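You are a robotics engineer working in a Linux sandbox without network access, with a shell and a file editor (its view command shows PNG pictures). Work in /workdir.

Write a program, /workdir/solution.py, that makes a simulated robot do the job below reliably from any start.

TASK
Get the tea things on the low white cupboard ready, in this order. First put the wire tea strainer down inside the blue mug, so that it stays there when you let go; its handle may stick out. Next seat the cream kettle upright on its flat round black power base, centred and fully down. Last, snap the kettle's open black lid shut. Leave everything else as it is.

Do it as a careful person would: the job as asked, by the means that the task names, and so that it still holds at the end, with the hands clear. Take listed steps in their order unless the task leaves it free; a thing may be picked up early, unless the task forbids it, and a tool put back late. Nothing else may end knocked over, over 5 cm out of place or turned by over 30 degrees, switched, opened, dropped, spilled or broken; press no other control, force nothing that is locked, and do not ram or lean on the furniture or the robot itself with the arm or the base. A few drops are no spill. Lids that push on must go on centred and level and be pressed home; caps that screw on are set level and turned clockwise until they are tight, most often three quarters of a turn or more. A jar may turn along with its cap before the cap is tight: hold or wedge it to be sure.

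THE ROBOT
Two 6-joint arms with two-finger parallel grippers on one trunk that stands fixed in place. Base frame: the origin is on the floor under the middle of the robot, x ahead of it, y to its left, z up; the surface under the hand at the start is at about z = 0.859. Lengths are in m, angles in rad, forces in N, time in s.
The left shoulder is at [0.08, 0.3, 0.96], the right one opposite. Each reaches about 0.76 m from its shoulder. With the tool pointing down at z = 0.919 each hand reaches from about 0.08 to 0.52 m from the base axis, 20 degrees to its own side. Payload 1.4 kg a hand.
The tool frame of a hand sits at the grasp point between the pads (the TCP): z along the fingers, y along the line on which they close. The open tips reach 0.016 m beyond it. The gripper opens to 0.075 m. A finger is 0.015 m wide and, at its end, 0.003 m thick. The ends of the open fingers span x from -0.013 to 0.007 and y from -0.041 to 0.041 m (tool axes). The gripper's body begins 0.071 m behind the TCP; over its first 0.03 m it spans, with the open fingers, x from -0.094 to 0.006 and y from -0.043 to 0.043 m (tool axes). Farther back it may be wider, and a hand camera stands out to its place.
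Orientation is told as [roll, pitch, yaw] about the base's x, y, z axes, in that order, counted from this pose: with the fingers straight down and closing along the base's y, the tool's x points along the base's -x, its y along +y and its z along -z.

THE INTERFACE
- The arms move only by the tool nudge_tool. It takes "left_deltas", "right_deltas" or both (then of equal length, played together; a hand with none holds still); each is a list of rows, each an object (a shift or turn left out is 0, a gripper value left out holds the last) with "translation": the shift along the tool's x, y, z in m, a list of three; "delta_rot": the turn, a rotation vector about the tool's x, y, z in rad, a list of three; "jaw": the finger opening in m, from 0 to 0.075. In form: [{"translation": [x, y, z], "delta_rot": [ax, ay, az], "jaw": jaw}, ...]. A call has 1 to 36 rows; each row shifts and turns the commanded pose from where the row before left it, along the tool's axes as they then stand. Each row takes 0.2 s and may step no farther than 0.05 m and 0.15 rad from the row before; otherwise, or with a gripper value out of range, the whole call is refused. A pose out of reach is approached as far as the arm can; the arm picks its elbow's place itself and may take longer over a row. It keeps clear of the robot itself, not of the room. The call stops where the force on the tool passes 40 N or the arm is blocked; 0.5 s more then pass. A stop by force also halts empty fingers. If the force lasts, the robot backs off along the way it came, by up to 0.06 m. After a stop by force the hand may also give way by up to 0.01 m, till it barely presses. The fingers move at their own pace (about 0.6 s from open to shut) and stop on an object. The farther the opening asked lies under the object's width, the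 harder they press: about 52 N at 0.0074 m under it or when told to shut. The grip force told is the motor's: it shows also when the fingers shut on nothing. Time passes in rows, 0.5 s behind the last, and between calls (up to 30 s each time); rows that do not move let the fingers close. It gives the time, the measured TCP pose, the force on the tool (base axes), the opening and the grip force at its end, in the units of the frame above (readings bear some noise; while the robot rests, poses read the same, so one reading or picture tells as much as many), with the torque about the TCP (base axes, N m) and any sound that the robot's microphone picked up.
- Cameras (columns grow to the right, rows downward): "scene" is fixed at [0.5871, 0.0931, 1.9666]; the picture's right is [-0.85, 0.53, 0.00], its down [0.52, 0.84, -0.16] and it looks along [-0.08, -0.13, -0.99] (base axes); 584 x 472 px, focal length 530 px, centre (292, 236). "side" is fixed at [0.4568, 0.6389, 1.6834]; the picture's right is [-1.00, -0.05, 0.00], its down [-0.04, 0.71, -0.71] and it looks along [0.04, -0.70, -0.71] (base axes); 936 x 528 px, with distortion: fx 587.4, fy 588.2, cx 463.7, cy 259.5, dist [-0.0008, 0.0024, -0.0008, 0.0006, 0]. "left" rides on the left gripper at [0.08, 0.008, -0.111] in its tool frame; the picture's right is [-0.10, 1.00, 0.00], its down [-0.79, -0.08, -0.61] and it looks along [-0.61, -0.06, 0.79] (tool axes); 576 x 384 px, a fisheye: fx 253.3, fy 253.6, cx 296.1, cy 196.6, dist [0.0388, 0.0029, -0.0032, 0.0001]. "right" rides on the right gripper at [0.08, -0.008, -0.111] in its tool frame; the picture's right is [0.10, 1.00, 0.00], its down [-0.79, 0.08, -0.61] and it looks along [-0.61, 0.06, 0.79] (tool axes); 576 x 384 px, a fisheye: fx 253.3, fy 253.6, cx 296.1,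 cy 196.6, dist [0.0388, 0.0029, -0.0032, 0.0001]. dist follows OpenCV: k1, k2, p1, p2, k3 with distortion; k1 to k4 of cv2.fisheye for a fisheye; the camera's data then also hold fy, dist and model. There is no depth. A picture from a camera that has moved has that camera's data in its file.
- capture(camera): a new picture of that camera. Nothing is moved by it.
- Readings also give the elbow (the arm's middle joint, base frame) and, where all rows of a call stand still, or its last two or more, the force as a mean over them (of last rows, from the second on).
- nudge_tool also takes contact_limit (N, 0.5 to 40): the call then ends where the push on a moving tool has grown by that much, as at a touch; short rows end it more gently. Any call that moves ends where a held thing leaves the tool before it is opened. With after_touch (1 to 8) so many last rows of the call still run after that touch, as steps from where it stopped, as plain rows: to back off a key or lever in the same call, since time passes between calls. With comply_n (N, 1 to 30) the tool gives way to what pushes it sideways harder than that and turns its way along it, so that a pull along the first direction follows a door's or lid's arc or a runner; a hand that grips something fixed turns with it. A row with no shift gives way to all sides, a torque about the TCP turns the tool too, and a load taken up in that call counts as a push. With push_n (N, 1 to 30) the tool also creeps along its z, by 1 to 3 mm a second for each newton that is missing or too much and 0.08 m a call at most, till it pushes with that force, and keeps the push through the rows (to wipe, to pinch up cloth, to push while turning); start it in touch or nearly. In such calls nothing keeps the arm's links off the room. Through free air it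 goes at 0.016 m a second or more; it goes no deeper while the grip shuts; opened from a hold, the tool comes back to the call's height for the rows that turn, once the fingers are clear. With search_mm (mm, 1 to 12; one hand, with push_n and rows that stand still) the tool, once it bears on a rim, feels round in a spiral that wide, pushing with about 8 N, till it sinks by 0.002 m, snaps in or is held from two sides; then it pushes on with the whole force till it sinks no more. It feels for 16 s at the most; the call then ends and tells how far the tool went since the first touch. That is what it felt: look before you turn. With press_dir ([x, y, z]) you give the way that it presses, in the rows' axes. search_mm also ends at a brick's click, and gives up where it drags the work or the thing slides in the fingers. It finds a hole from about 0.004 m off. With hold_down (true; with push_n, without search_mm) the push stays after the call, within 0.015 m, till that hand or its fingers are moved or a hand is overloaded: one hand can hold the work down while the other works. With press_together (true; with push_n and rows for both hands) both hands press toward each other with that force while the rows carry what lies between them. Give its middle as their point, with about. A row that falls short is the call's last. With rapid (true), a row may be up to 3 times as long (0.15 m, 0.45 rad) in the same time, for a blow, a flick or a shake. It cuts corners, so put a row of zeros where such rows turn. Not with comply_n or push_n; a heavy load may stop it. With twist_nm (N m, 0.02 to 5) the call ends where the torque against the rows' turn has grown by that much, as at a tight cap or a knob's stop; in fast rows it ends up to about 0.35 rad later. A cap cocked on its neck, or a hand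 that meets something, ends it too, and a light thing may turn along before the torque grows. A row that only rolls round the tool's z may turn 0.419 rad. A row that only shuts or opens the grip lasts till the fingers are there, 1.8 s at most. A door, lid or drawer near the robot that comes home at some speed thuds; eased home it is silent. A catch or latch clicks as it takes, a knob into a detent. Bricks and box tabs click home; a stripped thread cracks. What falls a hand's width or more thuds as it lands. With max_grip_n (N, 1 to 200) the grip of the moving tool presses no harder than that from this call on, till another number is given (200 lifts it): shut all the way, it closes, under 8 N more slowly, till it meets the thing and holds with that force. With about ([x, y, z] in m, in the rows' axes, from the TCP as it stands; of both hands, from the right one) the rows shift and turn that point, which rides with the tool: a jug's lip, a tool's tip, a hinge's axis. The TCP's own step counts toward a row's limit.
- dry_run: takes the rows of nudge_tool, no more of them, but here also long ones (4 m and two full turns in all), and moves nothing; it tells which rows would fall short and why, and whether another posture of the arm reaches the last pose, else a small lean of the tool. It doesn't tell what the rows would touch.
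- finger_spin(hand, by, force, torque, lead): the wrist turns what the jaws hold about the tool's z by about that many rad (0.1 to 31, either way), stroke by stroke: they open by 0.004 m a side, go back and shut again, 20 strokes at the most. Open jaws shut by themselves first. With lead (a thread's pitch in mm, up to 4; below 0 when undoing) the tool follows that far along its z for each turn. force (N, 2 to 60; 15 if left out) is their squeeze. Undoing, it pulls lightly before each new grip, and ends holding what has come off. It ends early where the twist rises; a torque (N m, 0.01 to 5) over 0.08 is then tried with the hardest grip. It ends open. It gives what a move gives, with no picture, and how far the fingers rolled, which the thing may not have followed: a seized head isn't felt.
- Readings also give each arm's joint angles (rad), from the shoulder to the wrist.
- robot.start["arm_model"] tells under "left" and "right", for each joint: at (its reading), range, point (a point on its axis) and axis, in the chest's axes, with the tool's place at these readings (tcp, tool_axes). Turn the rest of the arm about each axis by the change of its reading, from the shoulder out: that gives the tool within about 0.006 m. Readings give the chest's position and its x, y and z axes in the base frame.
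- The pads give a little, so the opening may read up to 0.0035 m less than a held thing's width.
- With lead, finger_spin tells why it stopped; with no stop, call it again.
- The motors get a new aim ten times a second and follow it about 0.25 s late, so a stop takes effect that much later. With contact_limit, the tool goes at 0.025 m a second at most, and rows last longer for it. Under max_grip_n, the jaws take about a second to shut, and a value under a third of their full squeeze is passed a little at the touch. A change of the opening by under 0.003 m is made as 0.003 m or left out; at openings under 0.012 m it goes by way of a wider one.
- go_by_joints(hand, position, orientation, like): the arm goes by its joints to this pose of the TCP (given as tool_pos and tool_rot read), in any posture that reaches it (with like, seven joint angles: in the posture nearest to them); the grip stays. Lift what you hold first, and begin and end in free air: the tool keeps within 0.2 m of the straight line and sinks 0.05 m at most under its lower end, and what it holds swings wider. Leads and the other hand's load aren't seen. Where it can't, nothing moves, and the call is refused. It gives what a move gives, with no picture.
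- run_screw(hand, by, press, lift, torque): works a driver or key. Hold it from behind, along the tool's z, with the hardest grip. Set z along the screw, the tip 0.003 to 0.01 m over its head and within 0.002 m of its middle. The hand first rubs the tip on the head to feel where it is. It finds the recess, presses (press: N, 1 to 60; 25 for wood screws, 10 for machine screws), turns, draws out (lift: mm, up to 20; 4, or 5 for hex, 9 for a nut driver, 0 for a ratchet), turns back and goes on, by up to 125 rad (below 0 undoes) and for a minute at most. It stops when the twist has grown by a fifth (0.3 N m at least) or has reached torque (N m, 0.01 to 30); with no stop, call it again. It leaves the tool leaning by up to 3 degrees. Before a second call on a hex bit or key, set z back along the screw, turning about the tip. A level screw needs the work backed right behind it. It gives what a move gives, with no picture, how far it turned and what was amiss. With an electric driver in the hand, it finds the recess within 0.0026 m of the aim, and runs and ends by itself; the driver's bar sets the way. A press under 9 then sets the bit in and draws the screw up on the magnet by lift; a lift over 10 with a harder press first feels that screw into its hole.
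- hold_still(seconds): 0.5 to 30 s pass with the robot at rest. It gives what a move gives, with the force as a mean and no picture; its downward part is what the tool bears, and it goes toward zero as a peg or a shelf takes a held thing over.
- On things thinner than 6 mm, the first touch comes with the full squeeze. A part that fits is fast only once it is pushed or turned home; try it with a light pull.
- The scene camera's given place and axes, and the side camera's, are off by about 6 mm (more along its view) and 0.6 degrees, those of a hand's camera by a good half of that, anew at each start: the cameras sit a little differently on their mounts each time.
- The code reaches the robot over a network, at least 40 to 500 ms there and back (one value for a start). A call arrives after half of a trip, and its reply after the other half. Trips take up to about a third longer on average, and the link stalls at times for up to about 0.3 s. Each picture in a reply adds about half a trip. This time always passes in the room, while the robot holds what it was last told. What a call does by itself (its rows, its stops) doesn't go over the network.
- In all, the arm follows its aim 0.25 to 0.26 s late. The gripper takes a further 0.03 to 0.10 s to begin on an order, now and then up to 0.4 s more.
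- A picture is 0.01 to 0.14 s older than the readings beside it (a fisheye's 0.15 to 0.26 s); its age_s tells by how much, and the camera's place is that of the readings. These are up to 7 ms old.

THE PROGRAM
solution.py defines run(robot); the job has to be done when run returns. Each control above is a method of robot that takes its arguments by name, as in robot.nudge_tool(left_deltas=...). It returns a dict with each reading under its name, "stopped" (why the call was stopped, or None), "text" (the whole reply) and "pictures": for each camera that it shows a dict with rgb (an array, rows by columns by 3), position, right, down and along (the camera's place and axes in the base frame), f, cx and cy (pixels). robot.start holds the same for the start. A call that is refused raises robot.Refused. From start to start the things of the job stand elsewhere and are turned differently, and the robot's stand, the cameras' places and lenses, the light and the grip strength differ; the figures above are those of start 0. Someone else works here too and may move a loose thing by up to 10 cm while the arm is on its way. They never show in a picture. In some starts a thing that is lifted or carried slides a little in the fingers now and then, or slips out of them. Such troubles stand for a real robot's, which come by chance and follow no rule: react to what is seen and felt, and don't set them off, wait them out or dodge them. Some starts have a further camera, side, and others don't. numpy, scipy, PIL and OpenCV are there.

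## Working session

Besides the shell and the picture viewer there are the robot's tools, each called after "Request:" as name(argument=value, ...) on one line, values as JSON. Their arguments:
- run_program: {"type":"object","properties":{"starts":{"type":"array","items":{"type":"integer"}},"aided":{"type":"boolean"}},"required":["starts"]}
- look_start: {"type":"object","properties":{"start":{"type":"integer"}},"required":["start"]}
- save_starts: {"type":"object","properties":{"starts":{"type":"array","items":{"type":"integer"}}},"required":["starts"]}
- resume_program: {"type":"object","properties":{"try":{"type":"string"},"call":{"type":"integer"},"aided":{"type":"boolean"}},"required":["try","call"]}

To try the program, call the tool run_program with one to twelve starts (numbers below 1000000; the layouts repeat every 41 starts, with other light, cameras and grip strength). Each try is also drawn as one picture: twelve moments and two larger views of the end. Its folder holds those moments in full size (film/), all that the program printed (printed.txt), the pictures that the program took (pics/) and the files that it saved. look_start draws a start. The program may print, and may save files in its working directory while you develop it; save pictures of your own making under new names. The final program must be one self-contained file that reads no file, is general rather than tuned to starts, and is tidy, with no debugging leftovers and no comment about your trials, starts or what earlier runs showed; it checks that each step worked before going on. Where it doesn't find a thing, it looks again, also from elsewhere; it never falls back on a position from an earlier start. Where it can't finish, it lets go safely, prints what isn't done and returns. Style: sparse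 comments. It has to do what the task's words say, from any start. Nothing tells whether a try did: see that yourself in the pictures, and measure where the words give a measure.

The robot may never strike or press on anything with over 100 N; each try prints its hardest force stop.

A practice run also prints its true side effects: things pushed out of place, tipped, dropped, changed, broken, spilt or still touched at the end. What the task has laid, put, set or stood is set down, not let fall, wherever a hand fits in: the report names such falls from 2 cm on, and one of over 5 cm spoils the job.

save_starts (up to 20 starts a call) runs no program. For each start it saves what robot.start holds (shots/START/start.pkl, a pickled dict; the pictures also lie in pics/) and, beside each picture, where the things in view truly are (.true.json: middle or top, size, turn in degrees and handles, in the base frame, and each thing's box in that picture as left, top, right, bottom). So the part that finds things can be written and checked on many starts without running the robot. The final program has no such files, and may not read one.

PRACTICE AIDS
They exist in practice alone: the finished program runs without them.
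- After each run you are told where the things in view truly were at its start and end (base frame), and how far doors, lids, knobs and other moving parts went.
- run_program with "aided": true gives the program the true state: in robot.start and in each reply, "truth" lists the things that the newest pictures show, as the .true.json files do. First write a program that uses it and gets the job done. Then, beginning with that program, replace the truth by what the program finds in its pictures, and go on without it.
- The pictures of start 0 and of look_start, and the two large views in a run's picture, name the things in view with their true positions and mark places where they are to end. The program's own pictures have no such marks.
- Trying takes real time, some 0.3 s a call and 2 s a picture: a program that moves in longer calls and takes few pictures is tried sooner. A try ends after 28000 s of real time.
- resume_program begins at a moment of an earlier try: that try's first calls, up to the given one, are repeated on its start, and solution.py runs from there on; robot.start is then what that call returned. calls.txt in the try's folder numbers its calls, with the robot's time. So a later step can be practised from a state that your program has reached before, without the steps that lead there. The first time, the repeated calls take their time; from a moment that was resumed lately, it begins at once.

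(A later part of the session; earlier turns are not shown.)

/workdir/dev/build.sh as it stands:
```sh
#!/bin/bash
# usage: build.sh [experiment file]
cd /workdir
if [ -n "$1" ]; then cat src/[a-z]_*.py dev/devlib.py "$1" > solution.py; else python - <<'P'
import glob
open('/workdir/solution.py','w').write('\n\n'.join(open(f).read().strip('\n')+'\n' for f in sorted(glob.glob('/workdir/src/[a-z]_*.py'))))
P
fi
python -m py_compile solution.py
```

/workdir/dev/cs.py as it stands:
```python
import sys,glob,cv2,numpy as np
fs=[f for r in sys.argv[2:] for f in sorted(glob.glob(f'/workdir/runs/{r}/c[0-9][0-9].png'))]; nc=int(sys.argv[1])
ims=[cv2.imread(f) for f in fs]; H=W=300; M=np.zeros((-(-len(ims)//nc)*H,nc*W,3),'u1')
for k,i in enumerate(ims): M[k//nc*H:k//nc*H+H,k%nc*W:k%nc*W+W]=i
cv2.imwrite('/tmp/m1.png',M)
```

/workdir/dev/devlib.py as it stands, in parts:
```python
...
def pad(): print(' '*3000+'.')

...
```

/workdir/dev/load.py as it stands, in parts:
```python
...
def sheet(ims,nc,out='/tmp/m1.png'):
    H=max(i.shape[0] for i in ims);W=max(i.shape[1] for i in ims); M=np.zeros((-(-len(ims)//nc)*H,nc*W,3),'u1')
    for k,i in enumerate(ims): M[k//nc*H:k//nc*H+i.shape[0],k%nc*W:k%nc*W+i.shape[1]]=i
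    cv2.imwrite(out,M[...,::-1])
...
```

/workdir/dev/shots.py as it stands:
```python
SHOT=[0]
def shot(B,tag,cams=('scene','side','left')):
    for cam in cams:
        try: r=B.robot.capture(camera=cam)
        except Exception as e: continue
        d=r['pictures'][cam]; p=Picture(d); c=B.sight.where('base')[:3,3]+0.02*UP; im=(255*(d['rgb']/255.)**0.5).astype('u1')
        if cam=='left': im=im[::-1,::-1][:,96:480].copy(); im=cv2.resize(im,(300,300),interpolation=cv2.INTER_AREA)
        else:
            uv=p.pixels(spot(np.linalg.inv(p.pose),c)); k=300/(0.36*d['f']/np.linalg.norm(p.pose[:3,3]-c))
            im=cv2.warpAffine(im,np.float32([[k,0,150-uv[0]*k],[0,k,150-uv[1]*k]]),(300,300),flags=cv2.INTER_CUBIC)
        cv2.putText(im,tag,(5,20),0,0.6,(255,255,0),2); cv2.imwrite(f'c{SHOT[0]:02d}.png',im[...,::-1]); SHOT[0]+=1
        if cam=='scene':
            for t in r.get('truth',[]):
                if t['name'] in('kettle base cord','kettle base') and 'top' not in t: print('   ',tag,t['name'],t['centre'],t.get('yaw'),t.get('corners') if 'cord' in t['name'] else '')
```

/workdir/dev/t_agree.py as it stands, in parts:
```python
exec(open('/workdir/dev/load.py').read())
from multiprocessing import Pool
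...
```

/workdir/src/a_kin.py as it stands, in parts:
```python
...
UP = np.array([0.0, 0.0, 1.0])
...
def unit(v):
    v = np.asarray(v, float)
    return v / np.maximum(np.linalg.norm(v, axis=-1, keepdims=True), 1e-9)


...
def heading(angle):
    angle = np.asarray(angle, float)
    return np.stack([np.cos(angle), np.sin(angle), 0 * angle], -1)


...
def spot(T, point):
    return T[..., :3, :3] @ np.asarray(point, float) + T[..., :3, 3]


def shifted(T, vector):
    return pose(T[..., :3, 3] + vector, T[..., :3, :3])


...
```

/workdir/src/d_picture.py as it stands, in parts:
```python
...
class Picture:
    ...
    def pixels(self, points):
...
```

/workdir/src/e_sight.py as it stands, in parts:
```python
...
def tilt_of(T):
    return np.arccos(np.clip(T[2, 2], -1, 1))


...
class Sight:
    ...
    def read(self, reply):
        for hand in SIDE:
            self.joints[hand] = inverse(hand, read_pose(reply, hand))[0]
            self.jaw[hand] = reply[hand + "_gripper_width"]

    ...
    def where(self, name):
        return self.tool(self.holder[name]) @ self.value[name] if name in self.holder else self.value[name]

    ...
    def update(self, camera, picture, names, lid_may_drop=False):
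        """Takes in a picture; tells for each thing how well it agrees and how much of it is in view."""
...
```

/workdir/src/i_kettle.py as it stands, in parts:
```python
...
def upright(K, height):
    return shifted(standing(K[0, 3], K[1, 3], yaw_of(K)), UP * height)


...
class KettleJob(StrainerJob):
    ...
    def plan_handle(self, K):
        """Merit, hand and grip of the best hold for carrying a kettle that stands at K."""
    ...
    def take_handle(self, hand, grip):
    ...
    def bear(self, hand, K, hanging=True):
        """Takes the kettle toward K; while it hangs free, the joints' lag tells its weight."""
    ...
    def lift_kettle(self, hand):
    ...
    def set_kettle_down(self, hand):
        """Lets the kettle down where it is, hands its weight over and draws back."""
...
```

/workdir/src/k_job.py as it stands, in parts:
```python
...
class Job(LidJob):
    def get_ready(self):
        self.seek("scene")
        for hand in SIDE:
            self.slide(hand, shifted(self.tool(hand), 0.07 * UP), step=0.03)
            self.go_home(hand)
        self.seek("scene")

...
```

```bash
cd /workdir && for d in runs/037*/; do echo == $d; grep -E 'TRUE|LOST|TROUB|Trying|latch|DOUBT|l lower|level|Error' $d/printed.txt | cut -c1-130; done
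```

```text
== runs/037_start23/
   TRUE start  K[0.549 0.019 0.958] tilt 0 foot [0.86, 1.056]
   level -0.4 [-0.1 -0.3] -0.0 [-0. -0.]
   TRUE over  K[0.673 0.131 1.032] tilt 0 foot [0.934, 1.131] B[0.675, 0.131, 0.871] 84.0 0
23 t88 l lower ke96/5 ba100/1 j19.8 in[ 60  -1 139] z66 W9.5 seat 4.0 50.0 0.9
25 t94 l lower ke96/5 ba100/1 j19.8 in[ 60  -1 138] z47 W9.8 seat 1.9 30.9 0.5
27 t99 l lower ke96/5 ba100/1 j19.8 in[ 60   0 139] z44 W9.9 seat 1.8 27.8 0.4
29 t104 l lower ke96/5 ba100/1 j19.8 in[ 60   0 139] z36 W9.5 seat 6.2 20.0 1.1
31 t110 l lower ke98/5 ba100/1 j19.8 in[ 60   0 139] z35 W9.1 seat 7.0 18.3 1.4
33 t115 l lower ke98/5 ba99/1 j19.8 in[ 60   0 139] z34 W8.9 seat 4.5 17.7 1.0
   TRUE hover  K[0.674 0.13  0.991] tilt 1 foot [0.891, 1.091] B[0.672, 0.132, 0.871] 84.0 0
35 t120 l lower ke96/5 ba100/1 j19.8 in[ 60   0 139] z28 W7.5 seat 4.6 11.4 1.0
37 t125 l lower ke98/5 ba100/1 j19.8 in[ 60   0 139] z26 W6.2 seat 4.3 9.7 0.9
39 t130 l lower ke96/5 ba99/1 j19.8 in[ 60  -1 138] z25 W4.4 seat 5.1 8.1 1.0
   TRUE down  K[0.673 0.128 0.981] tilt 1 foot [0.88, 1.081] B[0.673, 0.131, 0.871] 83.0 0
   TRUE free  K[0.671 0.119 0.978] tilt 4 foot [0.873, 1.084] B[0.674, 0.13, 0.871] 83.0 0
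   latch at 14 reach 0.083
   TRUE end  K[0.672 0.12  0.978] tilt 4 foot [0.874, 1.082]
== runs/037_start24/
2 t0 s get_ready  DOUBT strainer
3 t15 s get_ready  DOUBT strainer
   TRUE start  K[ 0.501 -0.077  0.958] tilt 0 foot [0.86, 1.056]
   level -1.8 [0.1 3. ] 2.0 [-0.3  1.5]
   TRUE over  K[0.675 0.006 1.037] tilt 0 foot [0.939, 1.136] B[0.697, 0.011, 0.889] 158.0 13
23 t94 l lower ke88/5 ba39/1 j19.8 in[ 66  -2 136] z72 W10.2 seat 5.2 47.8 0.8
25 t100 l lower ke91/5 ba58/1 j19.8 in[ 66  -2 136] z51 W10.7 seat 4.7 27.1 0.9
27 t105 l lower ke91/5 ba60/1 j19.8 in[ 66  -2 135] z57 W10.5 seat 2.8 32.7 0.9
29 t110 l lower ke95/5 ba69/1 j19.8 in[ 66  -2 135] z44 W10.5 seat 2.0 19.5 0.2
31 t115 l lower ke93/5 ba63/1 j19.8 in[ 66  -2 136] z43 W10.6 seat 1.2 17.7 0.7
33 t120 l lower ke93/5 ba62/1 j19.8 in[ 66  -2 136] z42 W10.5 seat 1.9 17.0 0.8
   TRUE hover  K[0.702 0.029 0.994] tilt 8 foot [0.88, 1.108] B[0.697, 0.011, 0.888] 158.0 13
35 t126 l lower ke94/5 ba45/1 j19.8 in[ 66  -2 135] z31 W8.9 seat 3.0 5.8 0.6
37 t131 l lower ke94/5 ba72/1 j19.8 in[ 66  -2 136] z30 W7.3 seat 3.8 4.8 0.7
39 t136 l lower ke94/5 ba64/1 j19.8 in[ 66  -2 136] z30 W5.2 seat 4.5 4.8 0.5
   TRUE down  K[0.701 0.026 0.983] tilt 9 foot [0.869, 1.096] B[0.694, 0.007, 0.883] 157.0 9
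   TRUE free  K[0.696 0.023 0.981] tilt 8 foot [0.867, 1.094] B[0.693, 0.006, 0.882] 157.0 8
   latch at 14 reach 0.083
   TRUE end  K[0.696 0.021 0.978] tilt 5 foot [0.87, 1.087]
== runs/037_start30/
   TRUE start  K[0.555 0.051 0.958] tilt 0 foot [0.86, 1.056]
   level -0.4 [1.4 1.4] 1.1 [0.1 1. ]
12 t48 s carry ke59/7 DOUBT base j20.1 in[ 85   0 122] z69 W10.0
13 t54 l carry ke89/4 DOUBT base j20.1 in[ 85   1 123] z70 W10.5
14 t57 l carry ke98/4 DOUBT base j20.1 in[ 86   1 123] z77 W10.4
15 t57 s carry ke57/7 DOUBT base j20.1 in[ 86   1 123] z77 W10.4
16 t62 l carry ke95/4 DOUBT base j20.1 in[ 86   1 123] z78 W10.4
17 t62 s carry ke59/7 DOUBT base j20.1 in[ 86   1 122] z78 W10.4
LOST the base isn't where it was
18 t73 l set_kettle_dow  DOUBT base
19 t73 s set_kettle_dow  DOUBT base
   TRUE free  K[0.566 0.048 0.958] tilt 0 foot [0.86, 1.056] B[0.754, 0.116, 0.888] 154.0 13
20 t92 r tip_lid  DOUBT base
21 t103 l press_lid ke50/2 DOUBT base
   latch at 11 reach 0.083
22 t118 l press_lid  DOUBT base
   TRUE end  K[0.566 0.048 0.958] tilt 0 foot [0.86, 1.056]
== runs/037_start32/
   TRUE start  K[ 0.601 -0.03   0.958] tilt 0 foot [0.86, 1.056]
   level -2.3 [ 0.4 -0.9] -0.2 [ 0. -0.]
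   TRUE over  K[0.77 0.11 1.03] tilt 0 foot [0.932, 1.129] B[0.767, 0.109, 0.872] 91.0 0
25 t89 l lower ke92/4 ba100/1 j19.4 in[ 74  -1 129] z57 W9.8 seat 3.2 40.7 0.1
27 t94 l lower ke96/4 ba100/1 j19.4 in[ 74  -1 129] z50 W10.0 seat 1.9 33.4 0.1
29 t99 l lower ke96/4 ba100/1 j19.4 in[ 74  -1 129] z44 W9.9 seat 3.1 27.9 0.6
31 t104 l lower ke96/4 ba92/1 j19.4 in[ 74  -1 129] z38 W9.5 seat 4.2 21.5 0.9
33 t109 l lower ke94/4 ba100/1 j19.4 in[ 74  -1 128] z34 W9.2 seat 3.9 17.5 1.0
35 t114 l lower ke95/4 ba100/1 j19.4 in[ 74  -1 129] z34 W8.7 seat 3.8 17.2 1.1
   TRUE hover  K[0.772 0.106 0.988] tilt 1 foot [0.888, 1.088] B[0.767, 0.109, 0.872] 91.0 0
37 t120 l lower ke97/4 ba100/1 j19.4 in[ 74  -1 129] z30 W7.4 seat 2.3 13.2 0.8
39 t125 l lower ke97/4 ba100/1 j19.4 in[ 74   0 129] z28 W6.1 seat 1.9 11.5 0.7
41 t129 l lower ke99/4 ba100/1 j19.4 in[ 74  -1 129] z27 W4.3 seat 2.2 10.5 0.8
   TRUE down  K[0.771 0.105 0.981] tilt 1 foot [0.882, 1.081] B[0.767, 0.109, 0.871] 91.0 0
   TRUE free  K[0.773 0.113 0.98 ] tilt 5 foot [0.874, 1.085] B[0.767, 0.109, 0.871] 91.0 0
   latch at 21 reach 0.052
   TRUE end  K[0.773 0.111 0.98 ] tilt 5 foot [0.875, 1.084]
== runs/037_start38/
   TRUE start  K[0.55  0.07  0.958] tilt 0 foot [0.86, 1.056]
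   level -0.4 [-0.  0.] -0.0 [-0.  0.]
   TRUE over  K[0.727 0.262 1.031] tilt 1 foot [0.93, 1.131] B[0.727, 0.262, 0.871] 80.0 0
27 t72 l lower ke97/4 mu38/2 j20.0 in[ 80   1 125] z68 W9.8 seat 2.1 51.3 0.6
29 t76 l lower ke97/4 ba100/1 j20.0 in[ 79   1 125] z54 W10.1 seat 0.8 37.2 0.3
31 t79 l lower ke98/4 ba100/1 j20.0 in[ 79   1 125] z47 W9.6 seat 4.7 30.9 1.2
33 t83 l lower ke98/4 ba100/1 j20.0 in[ 79   1 125] z45 W9.1 seat 6.1 28.3 1.5
35 t86 l lower ke97/4 ba100/1 j20.0 in[ 79   1 125] z41 W8.6 seat 8.3 24.7 2.2
37 t90 l lower ke97/4 ba100/1 j20.0 in[ 79   1 125] z40 W8.1 seat 7.0 23.3 1.9
   TRUE hover  K[0.731 0.262 0.996] tilt 2 foot [0.894, 1.098] B[0.727, 0.262, 0.871] 80.0 0
39 t94 l lower ke95/4 ba100/1 j20.0 in[ 79   1 124] z34 W6.9 seat 6.3 17.1 1.5
41 t98 l lower ke93/4 ba100/1 j20.0 in[ 79   1 125] z30 W5.6 seat 6.7 13.2 1.4
43 t101 l lower ke98/4 ba100/1 j20.0 in[ 79   1 125] z26 W4.0 seat 6.6 9.4 1.2
   TRUE down  K[0.732 0.264 0.983] tilt 2 foot [0.881, 1.084] B[0.727, 0.262, 0.871] 80.0 0
   TRUE free  K[0.736 0.273 0.98 ] tilt 5 foot [0.875, 1.086] B[0.727, 0.262, 0.871] 80.0 0
   latch at 11 reach 0.083
   TRUE end  K[0.736 0.272 0.98 ] tilt 4 foot [0.875, 1.085]
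== runs/037_start5/
   TRUE start  K[0.55  0.07  0.958] tilt 0 foot [0.86, 1.056]
   level 1.8 [-1.   0.5] 0.1 [-0.1 -0. ]
12 t49 s carry ke73/6 DOUBT strainer j19.2 in[ 73   3 127] z74 W10.0
13 t54 l carry ke96/5 DOUBT strainer j19.2 in[ 72   3 128] z74 W9.6
14 t54 s carry ke74/6 DOUBT strainer j19.2 in[ 73   3 127] z74 W9.6
15 t58 l carry ke95/5 DOUBT strainer j19.2 in[ 72   3 128] z65 W10.1
16 t58 s carry ke86/7 DOUBT strainer j19.2 in[ 72   3 128] z64 W10.1
17 t63 l carry ke94/5 DOUBT strainer j19.2 in[ 73   3 128] z83 W9.6
18 t63 s carry ke83/7 ba91/5 DOUBT strainer j19.2 in[ 73   3 127] z83 W9.6
19 t68 l carry ke96/5 DOUBT strainer j19.2 in[ 73   3 128] z73 W9.8
20 t68 s carry ke85/7 ba86/2 DOUBT strainer j19.2 in[ 73   3 128] z73 W9.8
21 t72 l carry ke93/5 ba90/1 DOUBT strainer j19.2 in[ 72   3 128] z76 W9.8
22 t72 s carry ke83/7 ba82/3 DOUBT strainer j19.2 in[ 72   3 128] z75 W9.8
23 t77 l carry ke93/5 DOUBT strainer j19.2 in[ 72   3 128] z79 W9.9 seat 1.9 62.8 0.7
24 t77 s carry ke86/6 ba84/5 DOUBT strainer j19.2 in[ 73   3 128] z78 W9.9 seat 0.7 61.2 0.1
   TRUE over  K[0.716 0.209 1.036] tilt 1 foot [0.936, 1.135] B[0.717, 0.209, 0.871] 82.0 0
25 t81 l lower ke92/5 ba100/1 DOUBT strainer j19.2 in[ 73   3 128] z61 W9.5 seat 1.8 44.9 0.5
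26 t81 s lower ke88/7 ba85/5 DOUBT strainer j19.2 in[ 73   3 128] z61 W9.5 seat 1.2 44.3 0.1
27 t85 l lower ke96/5 ba100/1 DOUBT strainer j19.2 in[ 72   3 128] z49 W9.8 seat 1.3 32.5 0.2
28 t85 s lower ke83/7 ba87/5 DOUBT strainer j19.2 in[ 73   3 128] z48 W9.8 seat 1.7 31.9 0.5
29 t90 l lower ke96/5 ba100/1 DOUBT strainer j19.2 in[ 72   3 128] z43 W10.0 seat 0.9 26.9 0.3
30 t90 s lower ke85/7 ba90/5 DOUBT strainer j19.2 in[ 73   3 128] z43 W10.0 seat 0.5 26.3 0.1
31 t94 l lower ke94/5 ba100/1 DOUBT strainer j19.2 in[ 72   3 128] z39 W9.8 seat 3.3 22.8 1.0
32 t94 s lower ke85/7 ba90/5 DOUBT strainer j19.2 in[ 72   3 128] z39 W9.8 seat 2.4 22.1 0.5
33 t99 l lower ke95/5 ba100/1 DOUBT strainer j19.2 in[ 73   3 128] z36 W9.4 seat 3.9 19.6 1.1
34 t99 s lower ke83/7 ba90/5 DOUBT strainer j19.2 in[ 73   3 128] z36 W9.4 seat 3.6 19.1 0.9
35 t104 l lower ke91/5 ba100/1 DOUBT strainer j19.2 in[ 72   3 128] z35 W9.2 seat 3.6 18.1 1.0
36 t104 s lower ke82/7 ba90/5 DOUBT strainer j19.2 in[ 72   3 128] z34 W9.2 seat 3.0 17.5 0.7
   TRUE hover  K[0.717 0.208 0.991] tilt 1 foot [0.891, 1.092] B[0.717, 0.209, 0.871] 82.0 0
37 t109 l lower ke93/5 ba100/1 DOUBT strainer j19.2 in[ 73   3 128] z27 W7.9 seat 1.4 10.7 0.5
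38 t109 s lower ke83/7 ba90/5 DOUBT strainer j19.2 in[ 73   3 128] z27 W7.9 seat 1.5 10.3 0.4
39 t113 l lower ke94/5 ba100/1 DOUBT strainer j19.2 in[ 72   3 127] z25 W6.5 seat 2.3 8.3 0.8
40 t113 s lower ke84/7 ba90/5 DOUBT strainer j19.2 in[ 73   3 127] z24 W6.5 seat 2.1 7.5 0.5
41 t117 l lower ke93/5 ba100/1 DOUBT strainer j19.2 in[ 72   3 128] z23 W4.6 seat 2.7 6.9 1.0
42 t117 s lower ke84/7 ba90/5 DOUBT strainer j19.2 in[ 73   3 128] z23 W4.6 seat 2.2 6.4 0.8
   TRUE down  K[0.716 0.209 0.98 ] tilt 1 foot [0.879, 1.081] B[0.717, 0.209, 0.871] 82.0 0
43 t129 l set_kettle_dow ba100/1 DOUBT strainer seat 0.5 6.5 4.3
44 t129 s set_kettle_dow ba87/5 DOUBT strainer seat 0.9 6.0 4.2
   TRUE free  K[0.714 0.203 0.978] tilt 5 foot [0.871, 1.086] B[0.717, 0.209, 0.871] 82.0 0
45 t137 l tip_lid  DOUBT strainer seat 0.9 6.0 4.3
46 t144 l tip_lid  DOUBT strainer seat 0.8 6.0 4.3
47 t151 l press_lid  DOUBT strainer seat 0.5 6.2 4.3
   latch at 8 reach 0.083
48 t162 l press_lid  DOUBT strainer seat 0.9 6.1 4.3
   TRUE end  K[0.714 0.203 0.978] tilt 5 foot [0.871, 1.086]
```

```bash
cd /workdir && grep -v '^ *\.$' runs/037_start30/printed.txt | head -16 | cut -c1-120;  grep -v '^ *\.$' runs/037_start24/printed.txt | head -24 | cut -c1-120; python - <<'E'
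import pickle,cv2,numpy as np
ims=[]
for run,ks in (('037_start30',(6,7,8,9,10,11)),('037_start24',(6,7,8,9,10,11))):
    for k in ks:
        cam,d,_=pickle.load(open(f'/workdir/runs/{run}/p{k:02d}.pkl','rb')); im=(255*(d['rgb']/255.)**0.55).astype('u1')
        im=im[::-1,::-1][104:384,88:488] if cam!='scene' else cv2.resize(im,(400,280))
        im=im.copy(); cv2.putText(im,f'{run[-2:]} {k}',(5,20),0,0.6,(255,255,0),2); ims.append(im)
M=np.vstack([np.hstack(ims[i:i+3]) for i in range(0,12,3)]); cv2.imwrite('/tmp/m1.png',M[...,::-1])
E
```

```text
   TRUE start  K[0.555 0.051 0.958] tilt 0 foot [0.86, 1.056]
5 t20 l take_handle ba100/2
6 t25 l take_handle ba100/2
   level -0.4 [1.4 1.4] 1.1 [0.1 1. ]
7 t33 l take_handle 
8 t38 l lift_kettle ke93/5 j20.1 in[ 75   0 127] z7 W9.0
9 t41 l lift_kettle ke96/5 j20.1 in[ 75   0 127] z17 W10.0
10 t45 l carry ke95/5 j20.1 in[ 75   0 127] z72 W10.5
11 t48 l carry ke95/4 j20.1 in[ 85   1 123] z67 W10.0
12 t48 s carry ke59/7 DOUBT base j20.1 in[ 85   0 122] z69 W10.0
13 t54 l carry ke89/4 DOUBT base j20.1 in[ 85   1 123] z70 W10.5
14 t57 l carry ke98/4 DOUBT base j20.1 in[ 86   1 123] z77 W10.4
15 t57 s carry ke57/7 DOUBT base j20.1 in[ 86   1 123] z77 W10.4
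16 t62 l carry ke95/4 DOUBT base j20.1 in[ 86   1 123] z78 W10.4
17 t62 s carry ke59/7 DOUBT base j20.1 in[ 86   1 122] z78 W10.4
LOST the base isn't where it was
2 t0 s get_ready  DOUBT strainer
3 t15 s get_ready  DOUBT strainer
   TRUE start  K[ 0.501 -0.077  0.958] tilt 0 foot [0.86, 1.056]
5 t25 l take_handle ba100/5
6 t31 l take_handle ba100/5
   level -1.8 [0.1 3. ] 2.0 [-0.3  1.5]
7 t39 l take_handle ba86/5
8 t46 l lift_kettle ke94/5 ba87/5 j19.5 in[ 60  -2 136] z6 W9.0
9 t50 l lift_kettle ke93/5 ba82/4 j19.5 in[ 60  -3 136] z17 W10.0
10 t54 l carry ke93/5 ba82/3 j19.5 in[ 60  -2 136] z77 W10.0
11 t58 l carry ke95/5 ba95/3 j19.5 in[ 60  -2 136] z76 W10.1
13 t65 l carry ke96/5 ba94/3 j19.5 in[ 61  -2 136] z77 W10.5
15 t71 l carry ke91/5 j19.5 in[ 61  -2 137] z80 W10.4
17 t76 l carry ke87/5 j19.5 in[ 60  -2 137] z82 W10.4
19 t82 l carry ke88/5 ba100/1 j19.5 in[ 61  -3 137] z79 W10.2
21 t87 l carry ke85/5 ba100/1 j19.5 in[ 60  -3 138] z81 W10.5
   TRUE over  K[0.675 0.006 1.037] tilt 0 foot [0.939, 1.136] B[0.697, 0.011, 0.889] 158.0 13
23 t94 l lower ke88/5 ba39/1 j19.8 in[ 66  -2 136] z72 W10.2 seat 5.2 47.8 0.8
24 t94 s lower ke62/5 ba84/5 j19.8 in[ 66  -2 135] z72 W10.2 seat 3.7 47.4 1.4
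25 t100 l lower ke91/5 ba58/1 j19.8 in[ 66  -2 136] z51 W10.7 seat 4.7 27.1 0.9
26 t100 s lower ke79/5 ba83/5 j19.8 in[ 66  -3 135] z51 W10.7 seat 4.7 26.7 1.4
27 t105 l lower ke91/5 ba60/1 j19.8 in[ 66  -2 135] z57 W10.5 seat 2.8 32.7 0.9
28 t105 s lower ke84/5 ba82/5 j19.8 in[ 66  -3 135] z57 W10.5 seat 2.6 32.4 0.7
29 t110 l lower ke95/5 ba69/1 j19.8 in[ 66  -2 135] z44 W10.5 seat 2.0 19.5 0.2
```

View /tmp/m1.png

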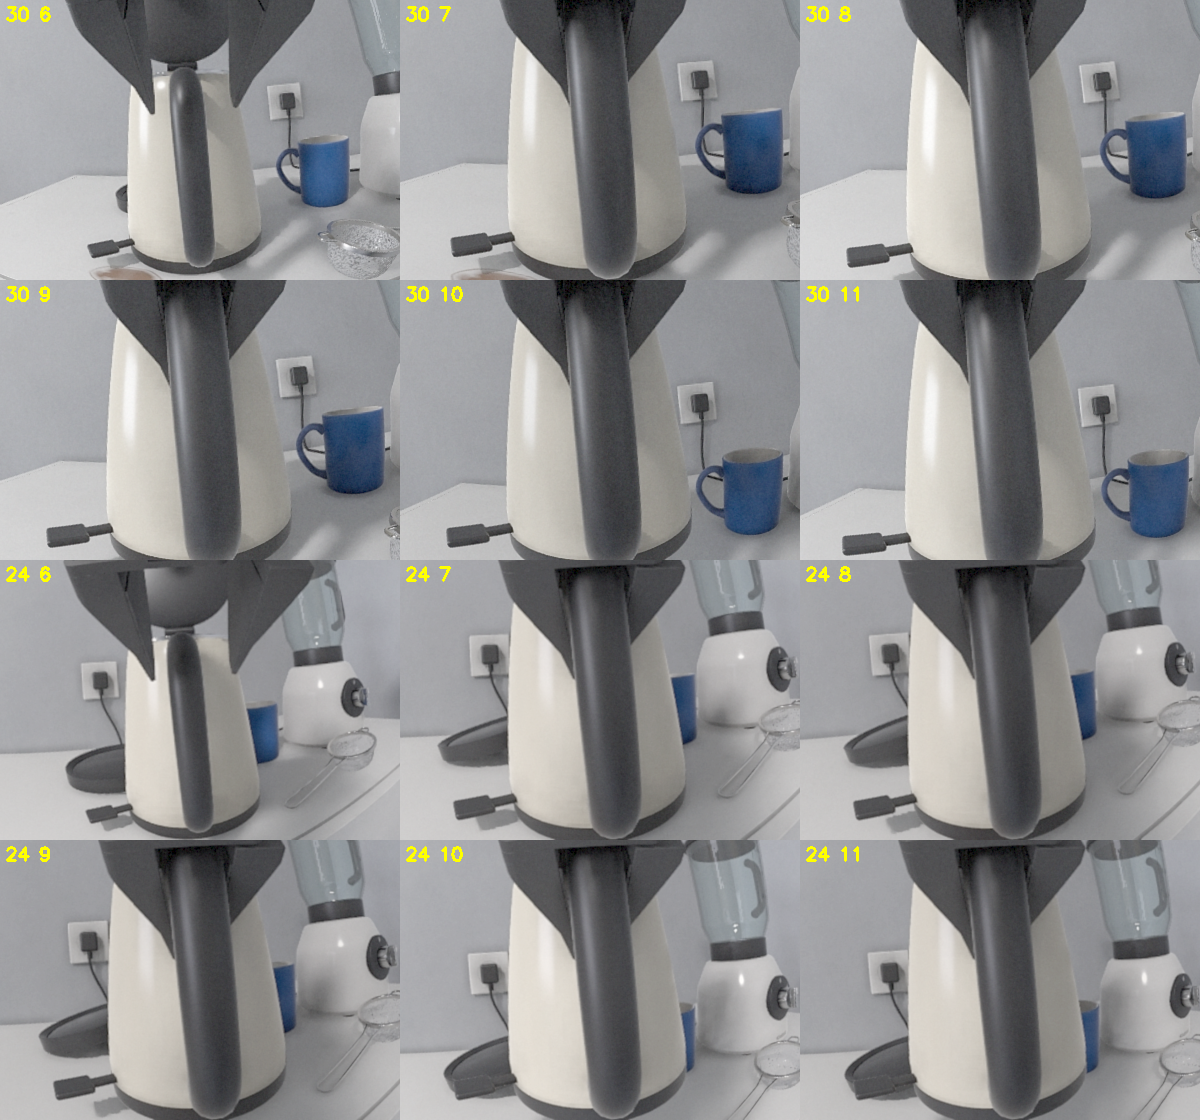

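```bash
cd /workdir && cat > /tmp/a.py <<'E'
exec(open('/workdir/dev/load.py').read())
ims=[]
for run,ks,c in (('037_start24',(4,12,14,16,18,20),(0.64,-0.01)),('037_start30',(4,12,15,17,19),(0.7,0.11))):
    for k in ks:
        cam,d,pre=pickle.load(open(f'/workdir/runs/{run}/p{k:02d}.pkl','rb')); im=(255*(d['rgb']/255.)**0.55).astype('u1'); p=Picture(d)
        if cam!='scene': continue
        uv=p.pixels(spot(np.linalg.inv(p.pose),[*c,0.88])); s=2.0
        im=cv2.warpAffine(im,np.float32([[s,0,200-uv[0]*s],[0,s,200-uv[1]*s]]),(400,400),flags=cv2.INTER_CUBIC); cv2.putText(im,f'{run[-2:]} {k}',(5,20),0,0.6,(255,255,0),2); ims.append(im)
        B=pre[0][0]['base']; print(run,k,B[:3,3].round(3),round(tilt_of(B)*57.3,1))
sheet(ims,4)
E
python /tmp/a.py
```

```text
037_start24 4 [ 0.666 -0.004  0.858] 3.3
037_start24 12 [0.699 0.005 0.871] 5.2
037_start24 14 [0.71  0.011 0.869] 6.1
037_start24 16 [0.71  0.011 0.869] 6.5
037_start24 18 [0.709 0.011 0.869] 6.9
037_start24 20 [0.709 0.011 0.869] 7.0
037_start30 4 [0.712 0.121 0.858] 2.2
037_start30 12 [0.715 0.12  0.861] 1.0
037_start30 15 [0.714 0.121 0.861] 1.1
037_start30 17 [0.714 0.121 0.861] 1.0
037_start30 19 [0.712 0.119 0.861] 1.0
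```

View /tmp/m1.png

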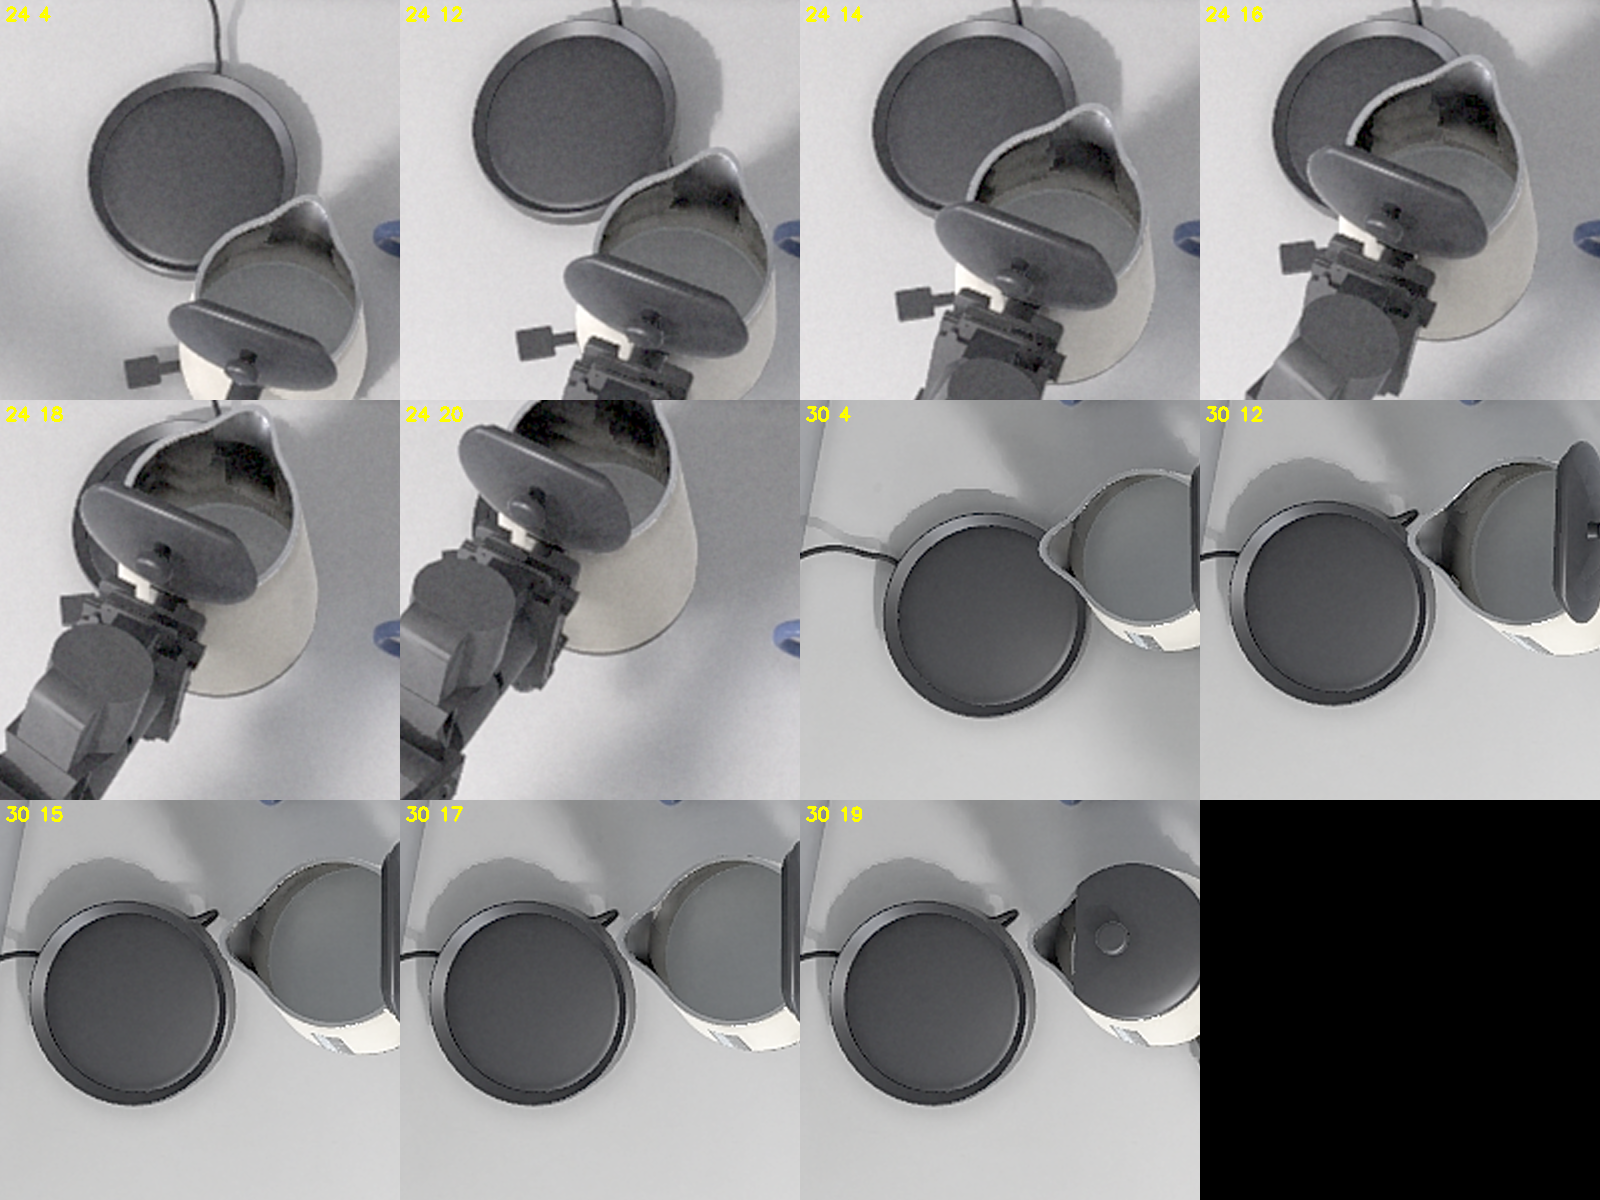

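```bash
cd /workdir && cat dev/shots.py - > dev/exp16.py <<'E'
def tr(B,tag):
    th={}
    for cam in ('scene','side'):
        try: th.update({t['name']:t for t in B.robot.capture(camera=cam).get('truth',[]) if 'top' not in t})
        except Exception: pass
    o=''
    if 'kettle' in th: k=th['kettle']; a=np.array(k['centre'])-0.0315*heading(np.radians(k['yaw'])); o+=f" K{a.round(4)} tilt {k.get('tilt')}"
    if 'kettle base' in th: k=th['kettle base']; o+=f" B{k['centre']} {k['yaw']} {k.get('tilt')}"
    print('   TRUE',tag,o)
def run(robot):
    B=Job(robot)
    try:
        B.get_ready(); tr(B,'start'); m,h,g=B.plan_handle(B.sight.where('kettle')); B.take_handle(h,g); tr(B,'held'); shot(B,'held',('scene','side'))
        K=B.sight.where('kettle'); away=unit((K-B.sight.where('base'))[:3,3]*[1,1,0])
        for B.weight in (3.5,7.0): B.bear(h,shifted(K,0.001*UP),hanging=False); tr(B,f'w{B.weight}')
        B.weight=8.5
        for d in (0.005,0.012,0.02,0.03,0.04):
            B.bear(h,shifted(K,d*away),hanging=False); tr(B,f'd{d}')
            if d in (0.02,0.04): shot(B,f'd{d}',('scene','side'))
        B.lift_kettle(h); tr(B,'up'); B.bear(h,upright(B.sight.where('kettle'),0.06)); tr(B,'high'); shot(B,'high',('scene','side'))
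        B.set_kettle_down(h)
    except Trouble as e: print('TROUBLE',e)
    pad()
E
dev/build.sh dev/exp16.py
```

```text
(no output)
```

Request:
run_program(starts=[24,30], aided=true)

```text
start 24: the program ran to its end; ended at 96 s after 75 calls; force stops 1, the hardest at 60 N; side effects: none; picture: runs/038_start24/film.png
truly, at the start (base frame, m): tea strainer middle [0.431, -0.247, 0.884], turned -85.0 degrees; mug top [0.587, -0.232, 0.867], turned 86.0 degrees; kettle middle [0.471, -0.067, 0.958], turned 162.0 degrees; kettle base top [0.653, -0.004, 0.881], turned 127.0 degrees; kettle lid middle [0.45, -0.061, 1.116], turned to 81.8 degrees (shut 0.0, open 82.0); blender speed dial middle [0.477, -0.39, 0.945], turned to 0.0 degrees (shut 0.0, open 120.0); right cupboard door middle [0.367, -0.344, 0.67], turned to 0.0 degrees (shut 0.0, open 108.0); kettle switch middle [0.479, 0.032, 0.882], turned to 0.0 degrees (shut 0.0, open 14.0); blender middle [0.57, -0.39, 0.935], turned -90.0 degrees; left cupboard door middle [0.367, 0.104, 0.67], turned to 0.0 degrees (shut 0.0, open 108.0); mug middle [0.588, -0.214, 0.907], turned 86.0 degrees; blender drive middle [0.57, -0.39, 1.006], turned to 0.0 degrees (shut 0.0, open 180.0); blender jug middle [0.57, -0.415, 1.113], turned -90.0 degrees; kettle base middle [0.653, -0.005, 0.876], turned 127.0 degrees; blender lid middle [0.57, -0.39, 1.222], turned -90.0 degrees
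truly, at the end (base frame, m): tea strainer middle [0.384, -0.31, 0.879], turned -46.0 degrees; mug top [0.587, -0.232, 0.867], turned 86.0 degrees; kettle middle [0.44, -0.089, 0.958], turned 162.0 degrees; kettle base top [0.698, 0.01, 0.894], turned 159.0 degrees; kettle lid middle [0.419, -0.083, 1.116], turned to 81.9 degrees (shut 0.0, open 82.0); kettle switch middle [0.446, 0.01, 0.882], turned to 0.0 degrees (shut 0.0, open 14.0); blender speed dial middle [0.477, -0.39, 0.945], turned to 0.0 degrees (shut 0.0, open 120.0); blender jug middle [0.57, -0.415, 1.113], turned -90.0 degrees; blender lid middle [0.57, -0.39, 1.222], turned -90.0 degrees; blender drive middle [0.57, -0.39, 1.006], turned to 0.0 degrees (shut 0.0, open 180.0); mug middle [0.588, -0.214, 0.907], turned 86.0 degrees; blender middle [0.57, -0.39, 0.935], turned -90.0 degrees; left cupboard door middle [0.367, 0.104, 0.67], turned to 0.0 degrees (shut 0.0, open 108.0); kettle base middle [0.697, 0.009, 0.889], turned 159.0 degrees; kettle base cord middle [0.745, -0.034, 0.895]
truly, parts that move: kettle lid turns from 0 (shut) to 82 (open) degrees: 81.8 at the start, 81.8 to 81.9 on the way, 81.9 at the end; blender speed dial turns from 0 (shut) to 120 (open) degrees: 0 at the start, 0 to 0 on the way, 0 at the end; right cupboard door turns from 0 (shut) to 108 (open) degrees: 0 at the start, 0 to 0 on the way, 0 at the end; kettle switch turns from 0 (shut) to 14 (open) degrees: 0 at the start, 0 to 0 on the way, 0 at the end; left cupboard door turns from 0 (shut) to 108 (open) degrees: 0 at the start, 0 to 0 on the way, 0 at the end; blender drive turns from 0 (shut) to 180 (open) degrees: 0 at the start, 0 to 0 on the way, 0 at the end
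                                                                                                                                                                                                                                                                                                                                                                                                                                                                                                                                                                                                                                                                                                                                                                                                                                                                                                                                                                                                                                                                                                                                                                                                                                                                                                                                                                                                                                                                                                                                                                                                                                                                                                                                                                                                                                                                                                                                                                                                                                                                                                                                                                                                                                                                                                                                                                                                                                                                                                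                                                                                                  .

start 30: the program ran to its end; ended at 73 s after 74 calls; force stops 0; side effects: kettle base was pushed out of place; picture: runs/038_start30/film.png
truly, at the start (base frame, m): tea strainer middle [0.458, -0.153, 0.884], turned 94.0 degrees; mug top [0.637, -0.141, 0.867], turned 70.0 degrees; kettle middle [0.524, 0.046, 0.958], turned -171.0 degrees; kettle base top [0.707, 0.12, 0.881], turned 119.0 degrees; kettle lid middle [0.503, 0.042, 1.116], turned to 81.8 degrees (shut 0.0, open 82.0); blender speed dial middle [0.527, -0.29, 0.945], turned to 0.0 degrees (shut 0.0, open 120.0); kettle switch middle [0.485, 0.137, 0.882], turned to 0.0 degrees (shut 0.0, open 14.0); right cupboard door middle [0.417, -0.244, 0.67], turned to 0.0 degrees (shut 0.0, open 108.0); blender middle [0.62, -0.29, 0.935], turned -90.0 degrees; left cupboard door middle [0.417, 0.204, 0.67], turned to 0.0 degrees (shut 0.0, open 108.0); mug middle [0.643, -0.124, 0.907], turned 70.0 degrees; blender jug middle [0.62, -0.315, 1.113], turned -90.0 degrees; kettle base middle [0.707, 0.12, 0.876], turned 119.0 degrees; blender lid middle [0.62, -0.29, 1.222], turned -90.0 degrees; blender cord middle [0.812, -0.19, 0.889]; kettle base cord middle [0.779, 0.091, 0.892]
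truly, at the end (base frame, m): tea strainer middle [0.458, -0.153, 0.884], turned 94.0 degrees; mug top [0.637, -0.141, 0.867], turned 70.0 degrees; kettle middle [0.489, 0.029, 0.958], turned -171.0 degrees; kettle base top [0.754, 0.118, 0.893], turned 154.0 degrees; kettle lid middle [0.468, 0.025, 1.116], turned to 81.9 degrees (shut 0.0, open 82.0); kettle switch middle [0.45, 0.12, 0.882], turned to 0.0 degrees (shut 0.0, open 14.0); blender speed dial middle [0.527, -0.29, 0.945], turned to 0.0 degrees (shut 0.0, open 120.0); mug middle [0.643, -0.124, 0.907], turned 70.0 degrees; blender jug middle [0.62, -0.315, 1.113], turned -90.0 degrees; blender lid middle [0.62, -0.29, 1.222], turned -90.0 degrees; blender middle [0.62, -0.29, 0.935], turned -90.0 degrees; left cupboard door middle [0.417, 0.204, 0.67], turned to 0.0 degrees (shut 0.0, open 108.0); kettle base middle [0.754, 0.117, 0.888], turned 154.0 degrees; right cupboard door middle [0.417, -0.244, 0.67], turned to 0.0 degrees (shut 0.0, open 108.0)
truly, parts that move: kettle lid turns from 0 (shut) to 82 (open) degrees: 81.8 at the start, 81.8 to 82 on the way, 81.9 at the end; blender speed dial turns from 0 (shut) to 120 (open) degrees: 0 at the start, 0 to 0 on the way, 0 at the end; kettle switch turns from 0 (shut) to 14 (open) degrees: 0 at the start, 0 to 0 on the way, 0 at the end; right cupboard door turns from 0 (shut) to 108 (open) degrees: 0 at the start, 0 to 0 on the way, 0 at the end; left cupboard door turns from 0 (shut) to 108 (open) degrees: 0 at the start, 0 to 0 on the way, 0 at the end
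                                                                                                                                                                                                                                                                                                                                                                                                                                                                                                                                                                                                                                                                                                                                                                                                                                                                                                                                                                                                                                                                                                                                                                                                                                                                                                                                                                                                                                                                                                                                                                                                                                                                                                                                                                                                                                                                                                                                                                                                                                                                                                                                                                                                                                                                                                                                                                                                                                                                                                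                                                                                                  .
```

```bash
cd /workdir && for d in runs/038*/; do echo == $d; grep -E 'TRUE|LOST|TROUB|Trying|latch|Error' $d/printed.txt | cut -c1-130; done;  python dev/cs.py 4 038_start24 038_start30
```

```text
== runs/038_start24/
   TRUE start  K[ 0.501 -0.077  0.958] tilt 0
   TRUE held  K[ 0.501 -0.079  0.958] tilt 0 B[0.697, 0.009, 0.889] 159.0 13
   TRUE w3.5  K[ 0.501 -0.079  0.958] tilt 0 B[0.697, 0.009, 0.889] 159.0 13
   TRUE w7.0  K[ 0.501 -0.079  0.958] tilt 0 B[0.697, 0.009, 0.889] 159.0 13
   TRUE d0.005  K[ 0.5   -0.078  0.958] tilt 0 B[0.697, 0.009, 0.889] 159.0 13
   TRUE d0.012  K[ 0.493 -0.081  0.958] tilt 0 B[0.697, 0.009, 0.889] 159.0 13
   TRUE d0.02  K[ 0.487 -0.085  0.958] tilt 1 B[0.697, 0.009, 0.889] 159.0 13
   TRUE d0.03  K[ 0.479 -0.087  0.958] tilt 1 B[0.697, 0.009, 0.889] 159.0 13
   TRUE d0.04  K[ 0.469 -0.095  0.958] tilt 1 B[0.697, 0.009, 0.889] 159.0 13
   TRUE up  K[ 0.47  -0.099  0.98 ] tilt 1 B[0.697, 0.009, 0.889] 159.0 13
   TRUE high  K[ 0.471 -0.101  1.014] tilt 0 B[0.697, 0.009, 0.889] 159.0 13
== runs/038_start30/
   TRUE start  K[0.555 0.051 0.958] tilt 0
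   TRUE held  K[0.555 0.051 0.958] tilt 0 B[0.754, 0.117, 0.888] 154.0 13
   TRUE w3.5  K[0.555 0.051 0.958] tilt 0 B[0.754, 0.117, 0.888] 154.0 13
   TRUE w7.0  K[0.555 0.051 0.958] tilt 0 B[0.754, 0.117, 0.888] 154.0 13
   TRUE d0.005  K[0.553 0.051 0.961] tilt 1 B[0.754, 0.117, 0.888] 154.0 13
   TRUE d0.012  K[0.547 0.049 0.961] tilt 2 B[0.754, 0.117, 0.888] 154.0 13
   TRUE d0.02  K[0.539 0.045 0.961] tilt 2 B[0.754, 0.117, 0.888] 154.0 13
   TRUE d0.03  K[0.53  0.042 0.961] tilt 1 B[0.754, 0.117, 0.888] 154.0 13
   TRUE d0.04  K[0.521 0.037 0.961] tilt 1 B[0.754, 0.117, 0.888] 154.0 13
   TRUE up  K[0.527 0.035 0.979] tilt 1 B[0.754, 0.117, 0.888] 154.0 13
   TRUE high  K[0.523 0.034 1.014] tilt 1 B[0.754, 0.117, 0.888] 154.0 13
```

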